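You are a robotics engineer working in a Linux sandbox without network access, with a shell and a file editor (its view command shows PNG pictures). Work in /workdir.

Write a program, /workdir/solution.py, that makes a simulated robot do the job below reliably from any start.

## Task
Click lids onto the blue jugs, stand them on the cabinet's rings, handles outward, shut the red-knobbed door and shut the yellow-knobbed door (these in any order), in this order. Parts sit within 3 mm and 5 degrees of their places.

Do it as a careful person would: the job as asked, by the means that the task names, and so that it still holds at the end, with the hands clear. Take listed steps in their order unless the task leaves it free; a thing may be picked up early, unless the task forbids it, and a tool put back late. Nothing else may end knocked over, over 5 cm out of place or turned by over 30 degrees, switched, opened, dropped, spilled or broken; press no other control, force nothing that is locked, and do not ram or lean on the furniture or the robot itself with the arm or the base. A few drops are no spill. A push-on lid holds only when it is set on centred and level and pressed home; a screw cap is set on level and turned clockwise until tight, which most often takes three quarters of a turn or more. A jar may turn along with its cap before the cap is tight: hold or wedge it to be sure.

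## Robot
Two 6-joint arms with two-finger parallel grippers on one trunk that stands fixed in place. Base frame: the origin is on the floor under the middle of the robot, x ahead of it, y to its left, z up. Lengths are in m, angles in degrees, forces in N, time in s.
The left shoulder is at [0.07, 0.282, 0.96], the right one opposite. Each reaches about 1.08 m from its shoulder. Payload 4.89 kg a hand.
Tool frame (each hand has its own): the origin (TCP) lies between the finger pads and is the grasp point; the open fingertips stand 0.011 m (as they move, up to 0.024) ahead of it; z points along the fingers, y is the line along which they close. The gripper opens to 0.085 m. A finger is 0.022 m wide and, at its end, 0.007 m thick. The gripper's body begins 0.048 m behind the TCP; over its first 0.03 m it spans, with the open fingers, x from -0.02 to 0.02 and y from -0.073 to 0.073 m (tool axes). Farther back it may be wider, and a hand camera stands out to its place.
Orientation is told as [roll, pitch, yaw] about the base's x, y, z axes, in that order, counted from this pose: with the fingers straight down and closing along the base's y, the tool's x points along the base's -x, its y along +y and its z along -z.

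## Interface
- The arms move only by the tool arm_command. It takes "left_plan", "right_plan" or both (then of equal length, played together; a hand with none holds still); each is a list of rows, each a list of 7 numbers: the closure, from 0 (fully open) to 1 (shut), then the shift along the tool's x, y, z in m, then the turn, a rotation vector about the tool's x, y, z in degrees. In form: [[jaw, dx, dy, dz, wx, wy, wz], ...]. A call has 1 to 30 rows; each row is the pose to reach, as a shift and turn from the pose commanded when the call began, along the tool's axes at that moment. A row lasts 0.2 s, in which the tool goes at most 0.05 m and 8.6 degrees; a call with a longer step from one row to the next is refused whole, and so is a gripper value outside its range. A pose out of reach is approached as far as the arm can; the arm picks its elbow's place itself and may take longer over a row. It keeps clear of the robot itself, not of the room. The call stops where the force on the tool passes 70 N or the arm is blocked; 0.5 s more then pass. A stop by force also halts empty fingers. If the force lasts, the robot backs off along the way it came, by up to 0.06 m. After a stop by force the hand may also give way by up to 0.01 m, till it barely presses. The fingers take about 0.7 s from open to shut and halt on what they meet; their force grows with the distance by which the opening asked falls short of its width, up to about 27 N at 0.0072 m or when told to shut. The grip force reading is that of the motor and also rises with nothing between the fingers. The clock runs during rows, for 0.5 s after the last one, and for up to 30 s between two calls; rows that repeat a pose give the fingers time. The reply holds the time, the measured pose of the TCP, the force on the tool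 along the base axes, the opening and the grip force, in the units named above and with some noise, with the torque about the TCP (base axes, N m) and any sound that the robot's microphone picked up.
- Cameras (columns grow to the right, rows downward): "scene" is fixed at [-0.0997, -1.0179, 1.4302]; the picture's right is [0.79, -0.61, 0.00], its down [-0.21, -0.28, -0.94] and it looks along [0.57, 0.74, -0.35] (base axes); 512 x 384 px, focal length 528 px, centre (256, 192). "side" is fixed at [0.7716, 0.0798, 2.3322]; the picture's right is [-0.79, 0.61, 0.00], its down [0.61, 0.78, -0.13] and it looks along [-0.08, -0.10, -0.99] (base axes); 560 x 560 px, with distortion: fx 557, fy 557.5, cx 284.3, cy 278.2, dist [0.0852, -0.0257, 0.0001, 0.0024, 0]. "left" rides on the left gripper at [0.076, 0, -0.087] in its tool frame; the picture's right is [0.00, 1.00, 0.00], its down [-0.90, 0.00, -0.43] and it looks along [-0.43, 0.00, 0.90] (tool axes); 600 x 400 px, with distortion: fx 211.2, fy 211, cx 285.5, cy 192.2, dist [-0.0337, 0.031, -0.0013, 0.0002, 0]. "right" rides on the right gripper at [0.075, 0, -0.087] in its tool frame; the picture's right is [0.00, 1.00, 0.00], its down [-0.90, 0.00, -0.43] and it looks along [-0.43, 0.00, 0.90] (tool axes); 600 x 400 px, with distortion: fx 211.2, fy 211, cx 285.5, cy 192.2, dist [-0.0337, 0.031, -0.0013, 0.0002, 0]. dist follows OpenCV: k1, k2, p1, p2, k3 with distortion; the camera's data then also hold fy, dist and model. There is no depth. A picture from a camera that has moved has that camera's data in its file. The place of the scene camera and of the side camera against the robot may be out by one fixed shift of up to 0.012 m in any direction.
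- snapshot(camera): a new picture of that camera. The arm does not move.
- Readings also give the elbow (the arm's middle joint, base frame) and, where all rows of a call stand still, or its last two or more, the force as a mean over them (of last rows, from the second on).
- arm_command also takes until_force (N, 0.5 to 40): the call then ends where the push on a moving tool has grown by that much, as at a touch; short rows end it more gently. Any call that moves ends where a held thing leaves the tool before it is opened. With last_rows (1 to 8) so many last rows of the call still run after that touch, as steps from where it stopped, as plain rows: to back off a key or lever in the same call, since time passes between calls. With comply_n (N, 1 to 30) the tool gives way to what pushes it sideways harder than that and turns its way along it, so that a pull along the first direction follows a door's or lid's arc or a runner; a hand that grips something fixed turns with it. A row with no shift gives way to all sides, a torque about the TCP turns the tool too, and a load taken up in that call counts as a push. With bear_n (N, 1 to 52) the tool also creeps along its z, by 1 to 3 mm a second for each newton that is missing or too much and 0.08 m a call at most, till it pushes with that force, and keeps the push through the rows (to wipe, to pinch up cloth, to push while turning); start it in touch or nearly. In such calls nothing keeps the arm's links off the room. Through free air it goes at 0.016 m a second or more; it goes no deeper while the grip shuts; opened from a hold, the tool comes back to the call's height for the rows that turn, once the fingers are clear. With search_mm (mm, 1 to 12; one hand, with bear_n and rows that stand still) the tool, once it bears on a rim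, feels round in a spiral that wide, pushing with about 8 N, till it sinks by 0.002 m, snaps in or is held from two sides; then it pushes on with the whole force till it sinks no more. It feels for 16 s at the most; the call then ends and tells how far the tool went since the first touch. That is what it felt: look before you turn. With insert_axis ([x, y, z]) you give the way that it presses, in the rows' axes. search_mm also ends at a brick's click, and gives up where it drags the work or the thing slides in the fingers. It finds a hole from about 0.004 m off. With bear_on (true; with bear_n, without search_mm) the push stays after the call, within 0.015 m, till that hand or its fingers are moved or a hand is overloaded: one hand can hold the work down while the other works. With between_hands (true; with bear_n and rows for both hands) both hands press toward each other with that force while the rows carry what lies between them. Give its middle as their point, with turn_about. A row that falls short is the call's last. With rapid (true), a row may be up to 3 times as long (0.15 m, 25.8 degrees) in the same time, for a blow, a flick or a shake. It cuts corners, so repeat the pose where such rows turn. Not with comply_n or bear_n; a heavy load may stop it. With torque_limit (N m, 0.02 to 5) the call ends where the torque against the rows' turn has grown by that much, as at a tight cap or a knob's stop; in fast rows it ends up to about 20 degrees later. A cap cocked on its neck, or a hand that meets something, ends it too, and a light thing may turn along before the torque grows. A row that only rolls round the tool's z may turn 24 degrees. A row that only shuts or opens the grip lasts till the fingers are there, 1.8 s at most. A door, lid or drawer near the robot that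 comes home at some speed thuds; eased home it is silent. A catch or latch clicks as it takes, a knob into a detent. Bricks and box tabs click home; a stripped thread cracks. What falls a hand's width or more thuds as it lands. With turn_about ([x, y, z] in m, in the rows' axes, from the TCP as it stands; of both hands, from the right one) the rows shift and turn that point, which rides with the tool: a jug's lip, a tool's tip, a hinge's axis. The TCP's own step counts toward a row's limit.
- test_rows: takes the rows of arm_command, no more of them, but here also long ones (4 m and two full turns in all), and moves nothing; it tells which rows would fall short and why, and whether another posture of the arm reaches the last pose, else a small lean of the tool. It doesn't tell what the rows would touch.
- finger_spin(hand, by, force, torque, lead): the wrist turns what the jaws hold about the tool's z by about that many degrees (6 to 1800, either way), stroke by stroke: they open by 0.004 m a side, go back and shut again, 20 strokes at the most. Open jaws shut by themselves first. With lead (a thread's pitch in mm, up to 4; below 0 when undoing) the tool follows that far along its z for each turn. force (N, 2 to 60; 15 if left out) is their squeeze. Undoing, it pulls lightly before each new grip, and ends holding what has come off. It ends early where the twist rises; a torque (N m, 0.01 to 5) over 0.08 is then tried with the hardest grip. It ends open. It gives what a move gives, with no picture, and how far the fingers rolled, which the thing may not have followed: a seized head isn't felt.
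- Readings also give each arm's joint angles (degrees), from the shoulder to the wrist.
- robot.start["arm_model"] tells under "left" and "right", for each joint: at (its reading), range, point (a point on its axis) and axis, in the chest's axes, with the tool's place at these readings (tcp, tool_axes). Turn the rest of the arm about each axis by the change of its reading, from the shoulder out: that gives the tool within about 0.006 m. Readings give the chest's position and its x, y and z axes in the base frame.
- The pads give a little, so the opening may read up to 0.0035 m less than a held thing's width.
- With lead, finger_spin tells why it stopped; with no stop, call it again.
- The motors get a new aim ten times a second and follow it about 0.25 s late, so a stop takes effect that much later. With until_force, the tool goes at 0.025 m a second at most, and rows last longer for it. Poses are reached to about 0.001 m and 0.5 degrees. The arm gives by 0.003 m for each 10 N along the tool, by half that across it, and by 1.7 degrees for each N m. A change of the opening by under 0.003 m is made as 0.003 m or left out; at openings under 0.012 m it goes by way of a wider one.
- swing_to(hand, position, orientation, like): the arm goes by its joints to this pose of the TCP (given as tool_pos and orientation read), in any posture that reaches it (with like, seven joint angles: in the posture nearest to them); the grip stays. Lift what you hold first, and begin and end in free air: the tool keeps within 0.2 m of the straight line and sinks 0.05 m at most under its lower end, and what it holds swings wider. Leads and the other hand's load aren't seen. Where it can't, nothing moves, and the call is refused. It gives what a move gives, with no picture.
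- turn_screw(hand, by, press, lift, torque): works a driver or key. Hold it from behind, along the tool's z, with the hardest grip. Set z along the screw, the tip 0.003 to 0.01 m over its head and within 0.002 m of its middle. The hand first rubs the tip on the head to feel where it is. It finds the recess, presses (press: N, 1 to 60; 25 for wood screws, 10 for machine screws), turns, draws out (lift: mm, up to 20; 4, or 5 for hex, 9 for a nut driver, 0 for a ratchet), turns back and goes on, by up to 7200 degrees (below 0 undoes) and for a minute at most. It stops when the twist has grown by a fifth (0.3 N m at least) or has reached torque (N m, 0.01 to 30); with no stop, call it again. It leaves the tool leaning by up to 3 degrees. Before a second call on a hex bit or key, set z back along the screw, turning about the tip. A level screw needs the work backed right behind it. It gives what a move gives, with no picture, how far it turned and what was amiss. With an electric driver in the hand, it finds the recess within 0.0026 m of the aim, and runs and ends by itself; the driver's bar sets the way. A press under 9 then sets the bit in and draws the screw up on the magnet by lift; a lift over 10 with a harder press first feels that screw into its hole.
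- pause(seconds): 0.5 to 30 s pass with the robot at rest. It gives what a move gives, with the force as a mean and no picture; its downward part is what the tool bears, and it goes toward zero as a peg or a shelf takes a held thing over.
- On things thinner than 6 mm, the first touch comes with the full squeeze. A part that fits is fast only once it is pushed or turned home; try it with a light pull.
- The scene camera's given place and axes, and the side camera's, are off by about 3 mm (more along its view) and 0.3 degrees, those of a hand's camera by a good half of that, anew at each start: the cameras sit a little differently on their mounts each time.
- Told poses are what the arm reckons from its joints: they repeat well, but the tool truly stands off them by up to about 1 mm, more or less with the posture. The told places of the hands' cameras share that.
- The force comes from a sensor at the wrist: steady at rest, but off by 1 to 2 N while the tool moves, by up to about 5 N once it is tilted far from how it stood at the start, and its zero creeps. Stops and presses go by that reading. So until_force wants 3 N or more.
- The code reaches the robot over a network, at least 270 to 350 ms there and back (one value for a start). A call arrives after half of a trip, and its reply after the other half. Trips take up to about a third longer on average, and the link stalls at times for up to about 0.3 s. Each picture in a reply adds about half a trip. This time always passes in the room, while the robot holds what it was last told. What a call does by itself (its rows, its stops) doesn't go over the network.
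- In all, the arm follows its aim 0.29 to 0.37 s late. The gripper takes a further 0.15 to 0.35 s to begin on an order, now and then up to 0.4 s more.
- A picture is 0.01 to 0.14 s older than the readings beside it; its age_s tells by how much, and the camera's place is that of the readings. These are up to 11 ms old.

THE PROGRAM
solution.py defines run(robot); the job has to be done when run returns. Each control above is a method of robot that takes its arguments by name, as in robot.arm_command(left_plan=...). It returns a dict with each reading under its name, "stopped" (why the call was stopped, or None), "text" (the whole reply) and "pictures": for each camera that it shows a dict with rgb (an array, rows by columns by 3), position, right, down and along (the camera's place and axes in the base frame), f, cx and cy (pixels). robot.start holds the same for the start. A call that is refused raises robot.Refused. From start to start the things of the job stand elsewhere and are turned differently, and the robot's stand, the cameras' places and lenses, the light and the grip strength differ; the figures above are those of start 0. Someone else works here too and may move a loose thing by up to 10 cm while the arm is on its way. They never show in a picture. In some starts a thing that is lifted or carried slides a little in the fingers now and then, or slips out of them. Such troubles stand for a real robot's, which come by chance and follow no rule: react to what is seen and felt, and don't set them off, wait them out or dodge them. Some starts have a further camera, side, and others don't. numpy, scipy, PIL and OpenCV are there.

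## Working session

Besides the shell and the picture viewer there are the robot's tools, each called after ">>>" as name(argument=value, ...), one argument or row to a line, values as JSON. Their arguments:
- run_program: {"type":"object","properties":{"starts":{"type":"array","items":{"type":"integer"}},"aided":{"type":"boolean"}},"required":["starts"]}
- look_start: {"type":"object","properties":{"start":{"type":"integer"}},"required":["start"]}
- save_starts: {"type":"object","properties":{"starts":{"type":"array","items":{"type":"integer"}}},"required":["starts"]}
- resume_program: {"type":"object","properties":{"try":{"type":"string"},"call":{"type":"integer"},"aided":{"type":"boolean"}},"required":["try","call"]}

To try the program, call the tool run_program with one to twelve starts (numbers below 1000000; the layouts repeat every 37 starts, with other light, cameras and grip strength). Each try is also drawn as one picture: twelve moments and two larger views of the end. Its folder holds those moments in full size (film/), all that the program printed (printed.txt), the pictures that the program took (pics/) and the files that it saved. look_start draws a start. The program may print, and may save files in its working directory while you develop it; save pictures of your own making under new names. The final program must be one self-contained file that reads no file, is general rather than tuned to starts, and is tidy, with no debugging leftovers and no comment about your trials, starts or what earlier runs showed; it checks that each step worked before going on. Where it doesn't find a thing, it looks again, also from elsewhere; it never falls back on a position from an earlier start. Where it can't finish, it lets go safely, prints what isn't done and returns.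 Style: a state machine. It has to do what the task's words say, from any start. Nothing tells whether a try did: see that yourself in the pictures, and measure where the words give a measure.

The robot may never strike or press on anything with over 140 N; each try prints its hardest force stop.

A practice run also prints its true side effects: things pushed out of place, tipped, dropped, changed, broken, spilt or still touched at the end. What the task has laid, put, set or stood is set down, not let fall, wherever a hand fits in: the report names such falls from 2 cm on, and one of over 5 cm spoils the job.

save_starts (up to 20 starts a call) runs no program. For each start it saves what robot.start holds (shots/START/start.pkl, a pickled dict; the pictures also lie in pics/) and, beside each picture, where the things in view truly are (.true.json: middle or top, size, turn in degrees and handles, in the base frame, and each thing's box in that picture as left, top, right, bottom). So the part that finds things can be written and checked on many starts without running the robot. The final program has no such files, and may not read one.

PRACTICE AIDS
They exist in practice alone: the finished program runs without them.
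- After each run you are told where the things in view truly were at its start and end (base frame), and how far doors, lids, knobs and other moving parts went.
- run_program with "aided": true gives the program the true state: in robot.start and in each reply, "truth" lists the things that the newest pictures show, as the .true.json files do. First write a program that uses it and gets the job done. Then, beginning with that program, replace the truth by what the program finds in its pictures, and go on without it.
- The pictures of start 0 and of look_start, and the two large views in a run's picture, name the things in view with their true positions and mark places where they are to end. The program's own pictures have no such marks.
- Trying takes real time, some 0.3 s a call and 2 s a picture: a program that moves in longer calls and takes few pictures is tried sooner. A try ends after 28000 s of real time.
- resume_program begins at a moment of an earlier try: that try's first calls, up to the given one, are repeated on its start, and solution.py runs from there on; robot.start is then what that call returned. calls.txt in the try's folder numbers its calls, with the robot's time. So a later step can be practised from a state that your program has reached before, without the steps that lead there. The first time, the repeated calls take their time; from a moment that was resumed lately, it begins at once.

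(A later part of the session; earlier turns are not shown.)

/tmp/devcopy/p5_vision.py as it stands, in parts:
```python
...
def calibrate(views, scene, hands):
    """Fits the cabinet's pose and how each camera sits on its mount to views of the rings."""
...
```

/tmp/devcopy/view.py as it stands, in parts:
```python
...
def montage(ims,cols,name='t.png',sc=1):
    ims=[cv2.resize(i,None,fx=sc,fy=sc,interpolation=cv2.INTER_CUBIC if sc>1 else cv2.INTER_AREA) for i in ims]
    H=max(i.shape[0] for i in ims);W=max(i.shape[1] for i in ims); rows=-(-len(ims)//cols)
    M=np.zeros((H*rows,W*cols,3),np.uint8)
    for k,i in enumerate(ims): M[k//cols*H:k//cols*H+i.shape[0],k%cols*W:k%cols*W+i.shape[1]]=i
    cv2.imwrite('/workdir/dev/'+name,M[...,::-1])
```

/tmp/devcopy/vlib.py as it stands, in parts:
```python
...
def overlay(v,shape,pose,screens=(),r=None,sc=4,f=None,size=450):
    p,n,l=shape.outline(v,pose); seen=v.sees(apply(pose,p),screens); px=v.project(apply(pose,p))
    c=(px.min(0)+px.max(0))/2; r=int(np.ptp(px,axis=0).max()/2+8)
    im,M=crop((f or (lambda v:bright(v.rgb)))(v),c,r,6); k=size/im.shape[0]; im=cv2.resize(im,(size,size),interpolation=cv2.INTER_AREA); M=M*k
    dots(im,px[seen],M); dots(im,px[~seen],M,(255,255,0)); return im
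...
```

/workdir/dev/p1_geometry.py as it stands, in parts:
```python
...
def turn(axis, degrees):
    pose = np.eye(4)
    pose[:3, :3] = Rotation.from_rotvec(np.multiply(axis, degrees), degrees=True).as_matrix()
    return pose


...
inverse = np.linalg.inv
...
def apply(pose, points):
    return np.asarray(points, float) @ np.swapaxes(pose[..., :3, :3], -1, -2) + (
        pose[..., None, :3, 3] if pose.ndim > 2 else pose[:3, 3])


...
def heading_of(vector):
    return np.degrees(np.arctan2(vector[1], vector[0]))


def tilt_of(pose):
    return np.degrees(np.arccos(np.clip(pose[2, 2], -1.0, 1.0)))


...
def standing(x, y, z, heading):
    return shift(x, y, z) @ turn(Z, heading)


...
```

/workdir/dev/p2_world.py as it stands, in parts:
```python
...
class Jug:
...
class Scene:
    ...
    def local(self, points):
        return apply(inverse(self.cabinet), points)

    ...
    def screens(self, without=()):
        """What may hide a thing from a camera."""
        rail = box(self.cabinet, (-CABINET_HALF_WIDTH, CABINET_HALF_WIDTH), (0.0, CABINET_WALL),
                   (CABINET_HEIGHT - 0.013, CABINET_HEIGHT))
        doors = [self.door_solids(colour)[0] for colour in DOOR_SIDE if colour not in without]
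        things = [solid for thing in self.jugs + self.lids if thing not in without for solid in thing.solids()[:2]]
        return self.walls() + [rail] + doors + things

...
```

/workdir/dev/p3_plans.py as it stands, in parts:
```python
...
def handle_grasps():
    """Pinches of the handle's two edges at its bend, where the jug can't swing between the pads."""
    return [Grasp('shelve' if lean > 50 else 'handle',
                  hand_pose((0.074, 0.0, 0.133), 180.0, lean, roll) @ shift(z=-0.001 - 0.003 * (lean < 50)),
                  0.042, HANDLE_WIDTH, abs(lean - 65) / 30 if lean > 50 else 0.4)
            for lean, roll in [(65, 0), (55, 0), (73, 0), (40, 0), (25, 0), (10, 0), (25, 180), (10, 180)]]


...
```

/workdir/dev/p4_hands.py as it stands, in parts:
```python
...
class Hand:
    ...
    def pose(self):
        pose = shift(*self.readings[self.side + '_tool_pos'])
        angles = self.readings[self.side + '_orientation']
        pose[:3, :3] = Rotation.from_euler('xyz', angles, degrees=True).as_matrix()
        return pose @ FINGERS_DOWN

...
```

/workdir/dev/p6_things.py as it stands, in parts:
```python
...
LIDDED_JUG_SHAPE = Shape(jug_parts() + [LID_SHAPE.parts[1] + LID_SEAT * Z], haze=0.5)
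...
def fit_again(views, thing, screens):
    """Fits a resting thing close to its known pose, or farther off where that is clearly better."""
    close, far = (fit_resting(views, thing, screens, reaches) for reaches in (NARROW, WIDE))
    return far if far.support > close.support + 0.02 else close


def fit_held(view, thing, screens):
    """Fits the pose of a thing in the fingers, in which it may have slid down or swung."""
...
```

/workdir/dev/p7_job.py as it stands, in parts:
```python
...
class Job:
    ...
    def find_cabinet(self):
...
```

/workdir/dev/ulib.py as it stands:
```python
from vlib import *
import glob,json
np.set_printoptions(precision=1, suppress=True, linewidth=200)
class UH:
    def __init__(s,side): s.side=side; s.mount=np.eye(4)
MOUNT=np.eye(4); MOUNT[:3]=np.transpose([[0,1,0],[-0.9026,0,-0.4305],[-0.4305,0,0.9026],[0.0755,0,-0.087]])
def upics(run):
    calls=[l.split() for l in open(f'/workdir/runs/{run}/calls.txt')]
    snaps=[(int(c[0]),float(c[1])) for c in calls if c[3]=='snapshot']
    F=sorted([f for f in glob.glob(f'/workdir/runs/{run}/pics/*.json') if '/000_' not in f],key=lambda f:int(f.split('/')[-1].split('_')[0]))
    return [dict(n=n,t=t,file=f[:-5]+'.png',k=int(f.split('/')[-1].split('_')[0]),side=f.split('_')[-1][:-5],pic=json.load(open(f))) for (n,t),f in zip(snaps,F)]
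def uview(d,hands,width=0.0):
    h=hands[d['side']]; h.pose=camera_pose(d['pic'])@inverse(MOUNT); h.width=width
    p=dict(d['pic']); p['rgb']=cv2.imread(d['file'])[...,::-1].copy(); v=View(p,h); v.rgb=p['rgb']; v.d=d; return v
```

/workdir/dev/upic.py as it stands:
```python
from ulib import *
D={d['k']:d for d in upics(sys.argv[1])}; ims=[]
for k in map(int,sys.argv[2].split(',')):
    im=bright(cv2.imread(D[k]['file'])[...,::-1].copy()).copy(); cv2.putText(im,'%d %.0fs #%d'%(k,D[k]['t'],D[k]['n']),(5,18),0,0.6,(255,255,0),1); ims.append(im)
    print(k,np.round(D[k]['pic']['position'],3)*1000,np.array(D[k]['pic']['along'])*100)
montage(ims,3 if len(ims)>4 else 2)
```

View /workdir/dev/t.png

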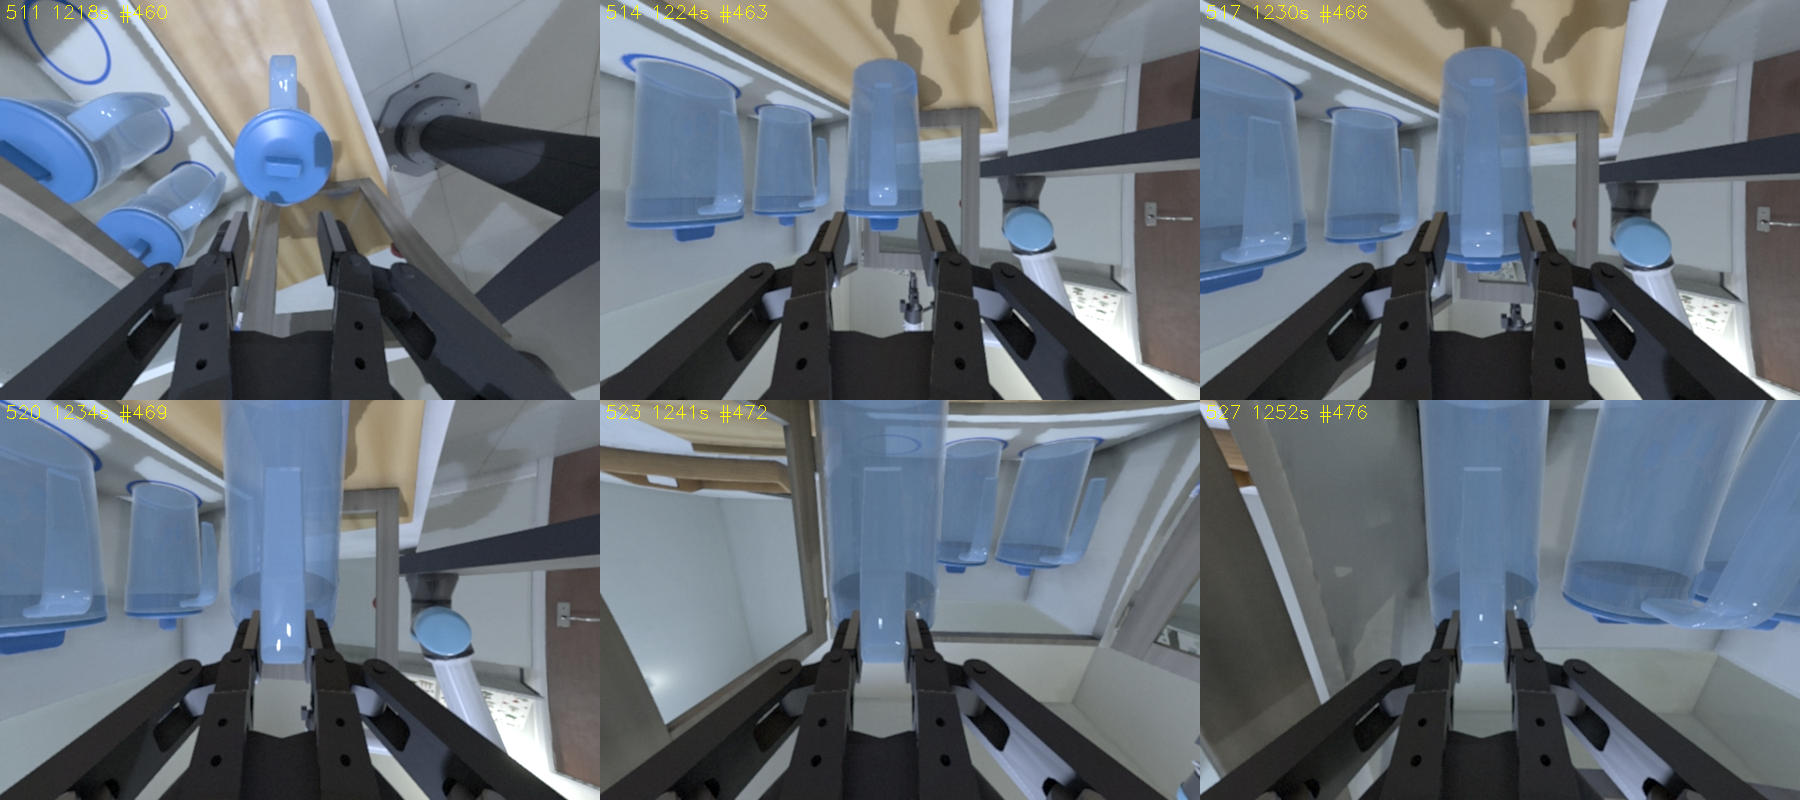

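```bash
cd /workdir/dev
python3 - <<'E'
from ulib import *
for d in upics('026_start307'):
    if 180<d['t']<1000: print('%d:%.0f%s(%.2f,%.2f,%.2f)'%(d['k'],d['t'],d['side'][0],*d['pic']['position']),end=' ')
E
```

```text
66:183r(0.72,-0.12,1.01) 69:185r(0.71,-0.11,0.93) 72:191r(0.71,-0.11,0.87) 76:195r(0.71,-0.11,0.90) 81:210r(0.90,-0.25,1.04) 82:211r(0.90,-0.25,1.04) 84:214r(0.90,-0.34,1.07) 86:216r(0.90,-0.25,1.05) 111:260r(0.90,-0.25,1.06) 113:263r(0.89,-0.33,1.09) 115:266r(0.89,-0.25,1.06) 135:308l(0.43,-0.18,1.16) 137:312l(0.39,0.09,1.16) 139:315l(0.21,0.12,1.16) 142:319l(0.16,0.18,1.10) 148:332r(0.55,-0.30,1.16) 150:336r(0.82,-0.34,1.16) 152:339r(0.85,-0.51,1.16) 155:342r(0.88,-0.50,1.10) 160:382r(0.49,-0.07,1.01) 163:387r(0.44,-0.09,0.91) 166:393r(0.45,-0.08,0.85) 170:397r(0.45,-0.08,0.88) 174:409r(0.26,0.08,1.02) 175:409r(0.26,0.08,1.02) 177:412r(0.25,0.17,1.05) 179:415r(0.26,0.08,1.02) 193:440r(0.24,0.07,1.03) 197:449r(0.85,-0.22,1.12) 199:452r(0.86,-0.22,1.03) 208:476l(0.43,-0.18,1.16) 210:480l(0.39,0.09,1.16) 212:483l(0.21,0.12,1.16) 215:487l(0.16,0.18,1.10) 221:500r(0.55,-0.29,1.16) 223:504r(0.82,-0.34,1.16) 225:507r(0.85,-0.51,1.16) 227:510r(0.88,-0.50,1.10) 231:547r(0.85,-0.21,1.12) 233:549r(0.86,-0.22,1.03) 242:573l(0.43,-0.18,1.16) 244:577l(0.39,0.09,1.17) 246:580l(0.21,0.12,1.17) 249:585l(0.16,0.18,1.11) 254:597r(0.55,-0.30,1.16) 256:601r(0.82,-0.34,1.16) 259:604r(0.85,-0.52,1.16) 261:608r(0.88,-0.50,1.10) 265:644r(0.91,-0.45,1.12) 267:647r(0.93,-0.44,1.03) 275:671l(0.43,-0.18,1.16) 278:675l(0.39,0.09,1.16) 280:678l(0.21,0.12,1.16) 282:681l(0.16,0.18,1.10) 288:695r(0.55,-0.30,1.16) 290:699r(0.82,-0.34,1.16) 292:702r(0.85,-0.51,1.16) 294:705r(0.88,-0.50,1.10) 298:742r(0.85,-0.22,1.12) 300:744r(0.86,-0.22,1.03) 308:768l(0.43,-0.18,1.17) 311:774l(0.39,0.09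,1.16) 314:777l(0.21,0.12,1.16) 316:780l(0.16,0.18,1.10) 321:792r(0.55,-0.30,1.16) 323:796r(0.81,-0.34,1.16) 325:799r(0.85,-0.51,1.16) 327:802r(0.88,-0.50,1.10) 331:839r(0.85,-0.21,1.12) 333:842r(0.86,-0.22,1.03) 340:864l(0.43,-0.18,1.17) 342:868l(0.39,0.09,1.16) 344:871l(0.22,0.12,1.16) 346:873l(0.16,0.18,1.10) 352:886r(0.55,-0.30,1.16) 354:890r(0.82,-0.34,1.16) 356:893r(0.85,-0.51,1.16) 358:896r(0.88,-0.50,1.10) 362:932r(0.88,-0.45,1.12) 364:935r(0.93,-0.44,1.03) 367:941r(0.93,-0.43,0.97) 370:946r(0.93,-0.42,1.02) 372:948r(0.93,-0.42,1.02) 373:949r(0.93,-0.42,1.02) 375:951r(0.93,-0.36,1.04) 377:954r(0.93,-0.43,1.02) 394:985r(0.93,-0.44,1.03) 
```

View /workdir/runs/026_start307/film.png

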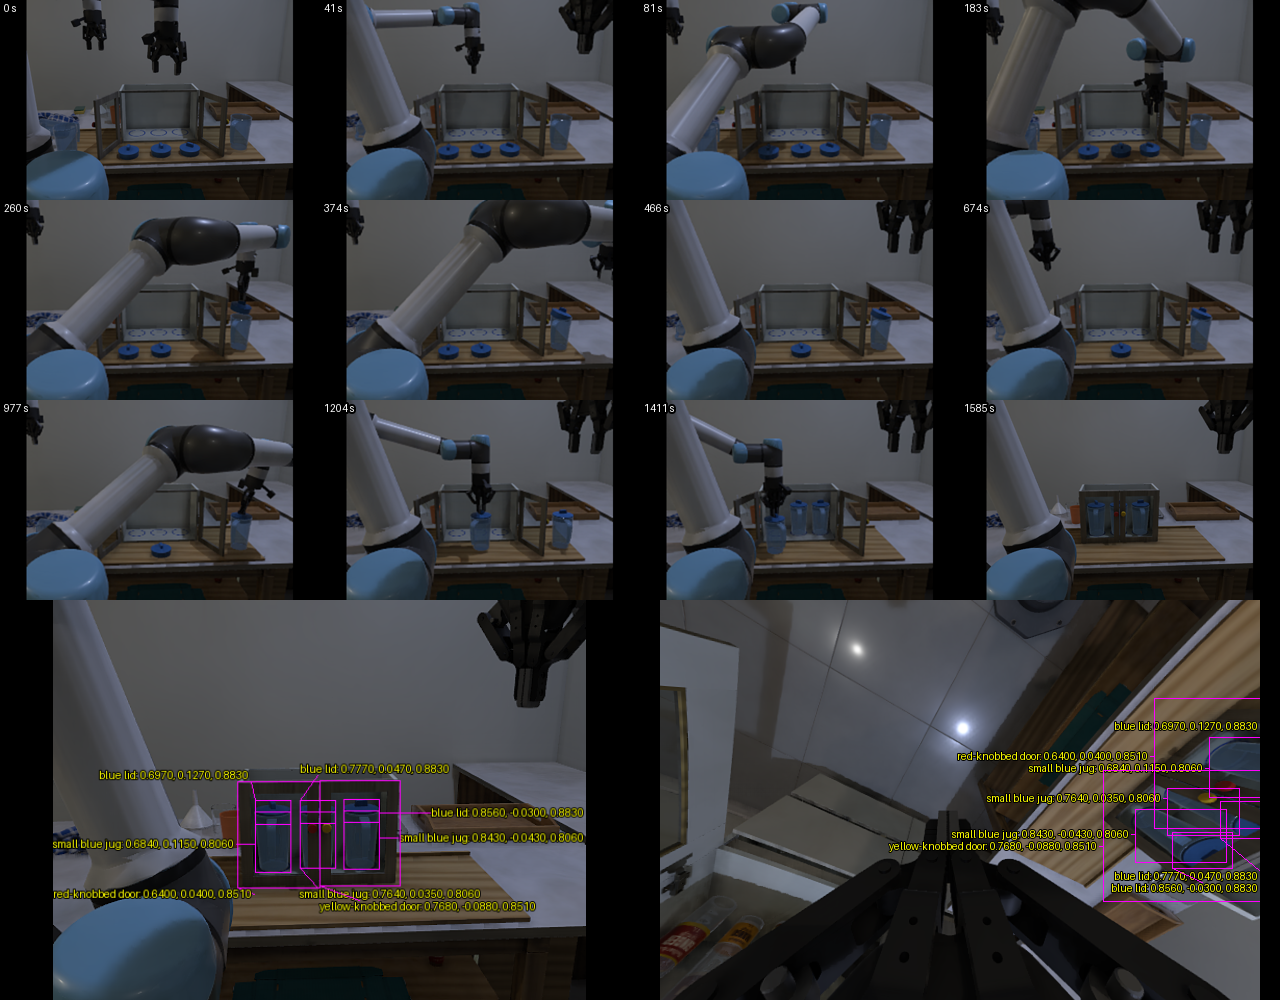

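```bash
cd /workdir/dev; python3 upic.py 026_start307 76,81,86,111,113,115,197,199,364; sed -n 72,125p /workdir/runs/026_start307/calls.txt | awk '{printf "%s:%s%s ",$1,$2,substr($4,1,1)}'
```

```text
76 [ 709. -112.  898.] [  5.1 -42.5 -90.3]
81 [ 895. -250. 1042.] [  7.9 -42.3 -90.3]
86 [ 895. -249. 1050.] [  7.9 -42.3 -90.3]
111 [ 895. -250. 1055.] [  7.6 -42.5 -90.2]
113 [ 895. -335. 1086.] [  8.2 -42.  -90.4]
115 [ 894. -251. 1056.] [  8.2 -42.  -90.4]
197 [ 848. -216. 1116.] [ 33.2 -57.  -75.2]
199 [ 864. -217. 1033.] [ 26.8 -59.1 -76.1]
364 [ 931. -440. 1033.] [-10.8  63.9 -76.1]
72:231.5a 73:233.2a 74:236.4a 75:238.1a 76:239.7a 77:241.3a 78:243.6a 79:245.2a 80:246.8a 81:248.5a 82:251.4a 83:253.0a 84:254.6a 85:257.5a 86:259.5a 87:259.9s 88:262.5a 89:262.9s 90:265.5a 91:265.8s 92:268.1a 93:271.2a 94:272.9a 95:274.5a 96:277.6a 97:279.2a 98:280.9a 99:283.8a 100:285.4a 101:287.6a 102:289.5a 103:292.7a 104:298.0a 105:299.6a 106:305.7a 107:307.4a 108:307.8s 109:311.3a 110:311.7s 111:314.6a 112:315.1s 113:317.4a 114:319.0a 115:319.4s 116:321.4a 117:324.0a 118:327.4a 119:331.4a 120:331.8s 121:335.3a 122:335.8s 123:338.7a 124:339.0s 125:341.9a 
```

View /workdir/dev/t.png

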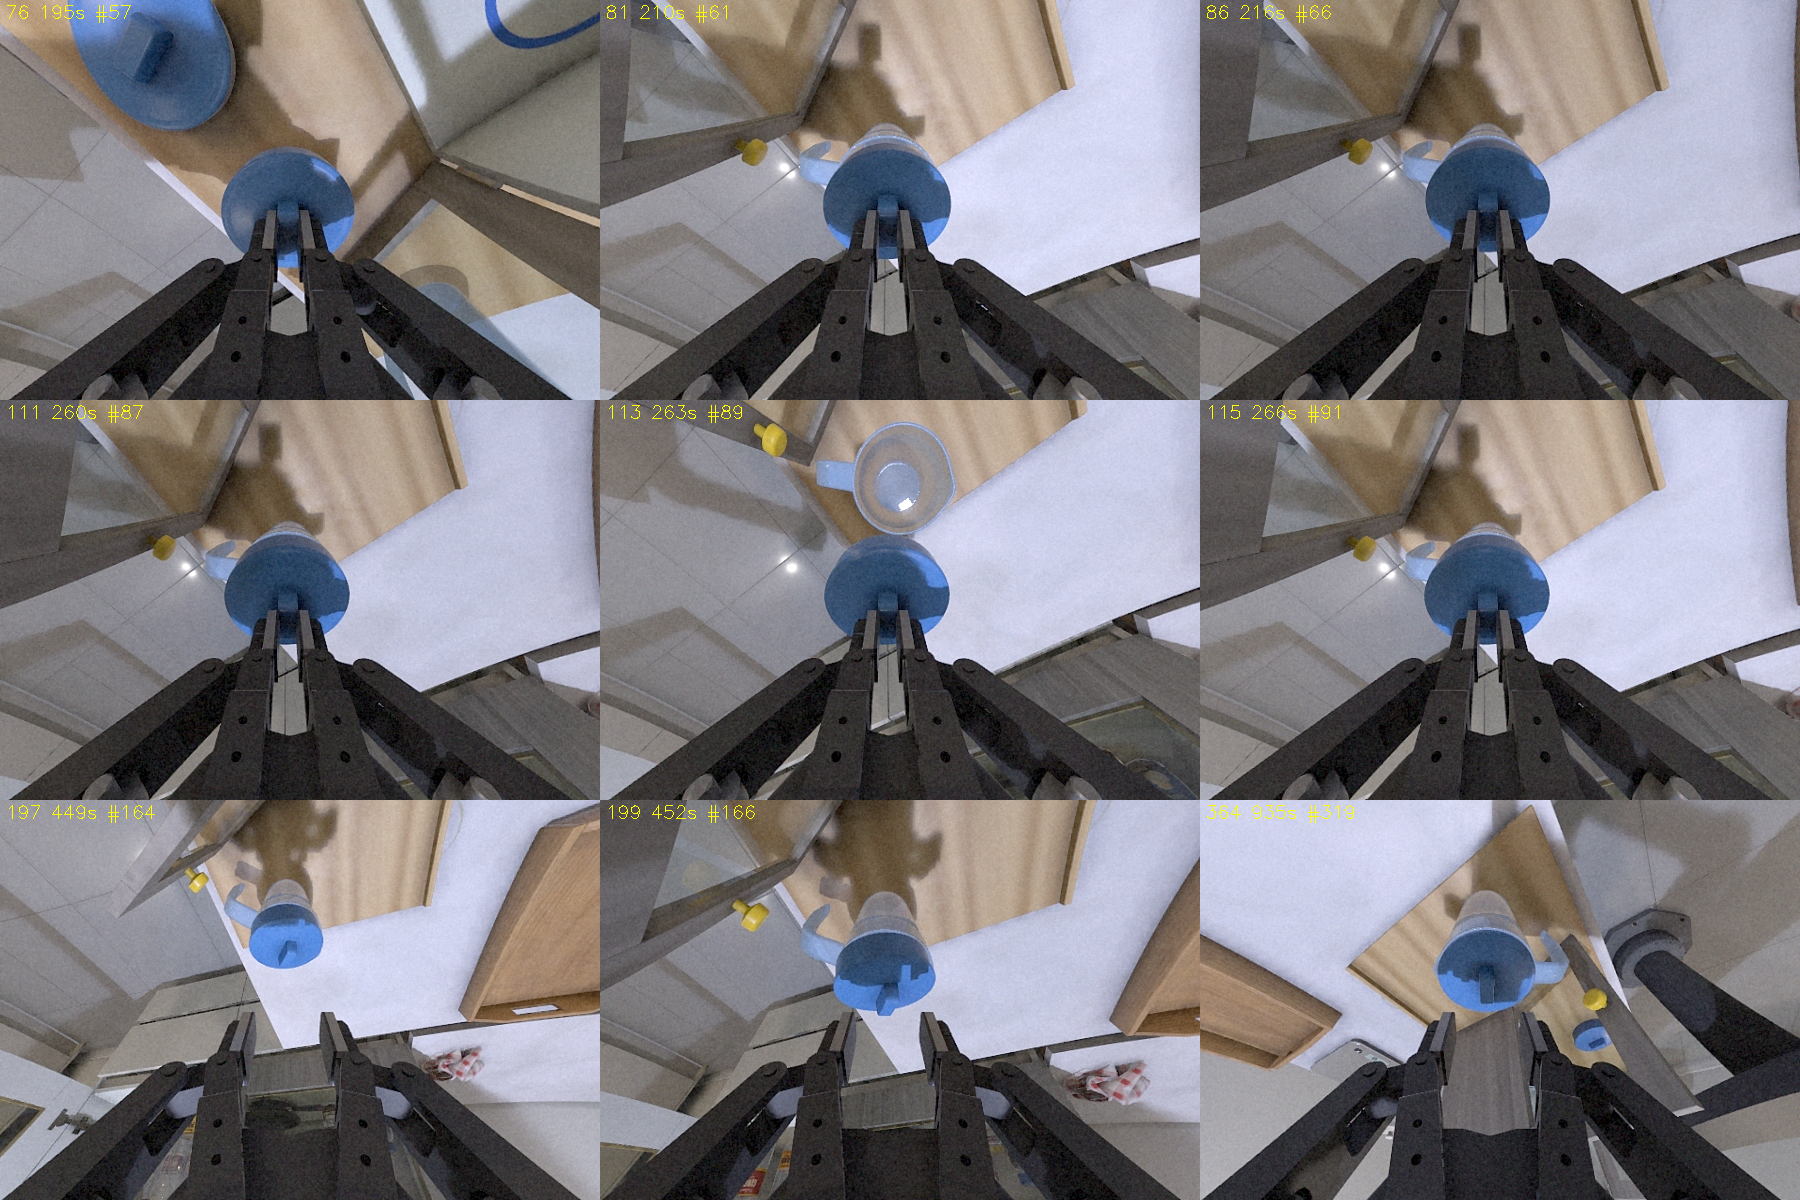

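```bash
cd /workdir/dev; cat > q27.py <<'E'
import glob,re,numpy as np,collections
rows=collections.defaultdict(list); slides=[]
for f in sorted(glob.glob('/workdir/runs/0[12]*/log.txt')):
    if int(f.split('/')[3][:3])<17: continue
    L=open(f).read().splitlines(); st=None; slid=0; pecks=0; kind=None
    for k,l in enumerate(L):
        m=re.match(r' ?(\w+) #\d+ t=',l)
        if m:
            if m.group(1)=='APPROACH': slid=np.zeros(3); pecks=0; ang=0; kind=l.split()[4:8]
            st=m.group(1)
            if st in('press_lid','recover') and kind and kind[1]=='Lid' and (slid[2]<-3 or pecks>2): slides.append((f.split('/')[3],st,slid.round(1),pecks,kind[3]))
        m=re.search(r"stop='touch' F=\[(.*?)\]",l)
        if m:
            left=re.match(r'\s+feel left ([\d.]+)',L[k+1]); F=np.fromstring(m.group(1),sep=' ')
            rows[st].append((np.linalg.norm(F),float(left.group(1)) if left else 0,f.split('/')[3]))
            if st=='seat_lid' and left and float(left.group(1))>15: pecks+=1
        m=re.search(r'held #\d+ (\w+) .*moved \[(.*?)\] ([\d.]+)deg',l)
        if m:
            slid=slid+np.fromstring(m.group(2),sep=' ')
            if m.group(1)=='Jug' and float(m.group(3))>4: print('swing',f.split('/')[3],st,kind,m.group(3),m.group(2))
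for s,r in rows.items():
    F=np.array([x[0] for x in r]); print(s,len(r),np.percentile(F,[0,5,25,50,95]).round(1))
    if s in('take','shelve') : print('   ',[(round(a,1),b,c[-3:]) for a,b,c in r if b>(2 if s=='take' else 12)])
for s in slides: print(*s)
E
python3 q27.py
```

```text
swing 018_start82 carry ['right', 'Jug', 'shelve', '65>65'] 4.6 -8.3 -7.  -1.4
swing 018_start88 shelve ['right', 'Jug', 'shelve', '55>55'] 6.8 -13.4 -11.2  -1.1
swing 019_start124 carry ['right', 'Jug', 'flat', '24>90'] 5.0 -2.7 10.7  1.7
swing 019_start131 carry ['right', 'Jug', 'shelve', '65>65'] 4.6 -8.2 -7.4 -2.5
swing 022_start196 carry ['right', 'Jug', 'shelve', '65>65'] 5.5 -9.5 -8.9 -3.3
swing 022_start215 take ['right', 'Jug', 'shelve', '65>65'] 4.7   1.9 -11.1  -0.1
swing 025_start222 carry ['right', 'Jug', 'rim', '86>86'] 8.1 -5.8 15.9 -7.9
swing 025_start238 take ['left', 'Jug', 'rim', '86>0'] 4.4 -10.1   0.2  -2.6
seat_lid 220 [0.2 0.5 0.9 1.3 2.4]
take 15 [0.4 0.8 1.3 2.9 4.9]
    [(np.float64(1.2), 3.0, 'rt0'), (np.float64(1.3), 4.9, 'rt3'), (np.float64(4.8), 24.0, 't82'), (np.float64(1.0), 38.5, 't82'), (np.float64(3.7), 10.7, 't82'), (np.float64(0.4), 3.2, '124'), (np.float64(4.5), 5.5, '222'), (np.float64(5.2), 5.9, '222'), (np.float64(2.3), 9.9, '225'), (np.float64(1.3), 3.0, '228'), (np.float64(2.8), 22.9, '239'), (np.float64(2.9), 25.1, '239'), (np.float64(3.0), 23.0, '239'), (np.float64(3.2), 21.6, '239')]
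set_down 184 [0.1 0.4 0.8 1.2 4.5]
shelve 137 [0.6 1.4 2.3 3.3 5.6]
    []
shut_door 74 [0.1 0.6 0.9 1.2 2.1]
finish 2 [0.7 0.9 1.6 2.6 4.4]
recover 2 [0.7 0.9 1.8 2.8 4.8]
018_start75 press_lid [  1.    0.  -12.2] 1 0>0
018_start81 press_lid [ 0.1  1.3 -4.6] 1 15>15
018_start82 press_lid [ 0.6 -1.1 -3.2] 1 0>0
018_start84 press_lid [ 2.5  0.1 -4.7] 1 15>15
018_start89 press_lid [ 0.9 -0.2 -5.6] 0 0>0
018_start89 press_lid [ 0.5  0.8 -5.6] 1 15>15
019_start129 press_lid [ 0.4  0.2 -4.8] 0 0>0
019_start130 press_lid [ 1.   1.8 -4.6] 2 15>15
019_start130 press_lid [ 0.7  1.5 -3.2] 2 15>15
019_start131 press_lid [ 2.2  0.6 -5.7] 1 28>28
019_start132 press_lid [ 0.8 -0.5 -7.5] 1 0>0
019_start132 press_lid [ 2.3  0.6 -3.4] 2 15>15
019_start132 press_lid [-0.2 -0.6 -7.5] 0 15>15
022_start187 press_lid [  0.5   0.5 -10.9] 2 0>0
022_start196 press_lid [ 1.8 -0.7 -5.8] 0 0>0
022_start218 press_lid [ 0.7  0.4 -5.1] 0 0>0
025_start222 press_lid [ 1.6  0.9 -4.5] 0 15>15
025_start230 recover [ -3.8   1.7 -12.3] 21 15>15
025_start233 press_lid [-0.2  1.7 -7.2] 0 15>15
```

```bash
cd /workdir/dev; cat > q28.py <<'E'
from ulib import *
D={d['k']:d for d in upics('026_start309')}; H={s:UH(s) for s in ('left','right')}
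L=list(D.values()); V=[uview(d,H) for d in L[:2]]; S=Scene(find_cabinet(V)); S.doors=dict(red=112,yellow=112)
calibrate([uview(d,H) for d in L[2:16]],S,list(H.values()))
v=uview(D[517],H,0.042); g=handle_grasps()[0]; j=Jug(v.tool@inverse(g.tool),tab=0.0)
j.pose=standing(*j.pose[:2,3],S.cabinet[2,3],heading_of(j.pose[:3,0])); f=fit_again([uview(D[514],H,0.042),v],j,S.screens()); print(f.support,(f.pose-j.pose)[:3,3]*1000); j.pose=f.pose
held=inverse(v.tool)@j.pose; ims=[]
for k in (520,523,527):
    v=uview(D[k],H,0.023); j.pose=v.tool@held; f=fit_held(v,j,S.screens()); held=inverse(v.tool)@f.pose
    print(k,'sup %.2f'%f.support,f.count,'tilt %.1f'%tilt_of(f.pose),S.local(f.pose[:3,3])*1000,apply(inverse(f.pose),v.tool[:3,3])*1000)
    for sw in (-30,-25,-20,-15,15,20,25,30):
        g2=fit_held(v,Jug(v.tool@turn(Y,sw)@inverse(g.tool),tab=0.0),S.screens())
        if g2.support>0.5: print('    from',sw,'sup %.2f'%g2.support,'tilt %.1f'%tilt_of(g2.pose),S.local(g2.pose[:3,3])*1000,apply(inverse(g2.pose),v.tool[:3,3])*1000)
    ims.append(overlay(v,LIDDED_JUG_SHAPE,f.pose,size=600))
montage(ims,3)
E
python3 q28.py
```

```text
0.7180340183457892 [-1.  -0.1  0. ]
520 sup 0.74 149 tilt 24.6 [ -55.5 -116.5   15.5] [ 73.3   0.6 129.9]
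    from 15 sup 0.77 tilt 26.4 [ -52.4 -119.7   15.6] [ 73.4   0.2 129.4]
    from 20 sup 0.77 tilt 26.3 [ -52.4 -119.6   15.6] [ 73.4   0.3 129.4]
    from 25 sup 0.73 tilt 25.0 [ -54.7 -117.1   15.4] [ 73.3   0.4 129.9]
    from 30 sup 0.77 tilt 26.4 [ -52.2 -119.8   15.6] [ 73.4   0.3 129.4]
523 sup 0.55 150 tilt 4.9 [116.1 -83.7  28.2] [ 73.6   0.4 130.2]
    from 15 sup 0.54 tilt 3.3 [117.3 -78.2  30.7] [ 74.7  -0.1 129.7]
    from 20 sup 0.54 tilt 2.2 [118.2 -73.   32.3] [ 73.8   0.2 131.4]
    from 25 sup 0.54 tilt 5.3 [115.4 -84.8  27.3] [ 73.6   0.1 130.5]
    from 30 sup 0.60 tilt 7.1 [114.8 -88.3  26.6] [ 74.4   0.5 129.3]
527 sup 0.81 151 tilt 4.8 [112.9  82.8  25.9] [ 73.7   0.7 130. ]
    from 15 sup 0.85 tilt 5.6 [112.8  81.7  25.9] [ 74.6   0.4 129. ]
    from 20 sup 0.85 tilt 5.7 [112.8  81.6  25.9] [ 74.6   0.3 128.9]
    from 25 sup 0.84 tilt 5.5 [112.9  81.9  26. ] [ 74.5   0.4 129. ]
    from 30 sup 0.85 tilt 5.7 [112.8  81.6  25.9] [ 74.6   0.3 129. ]
```

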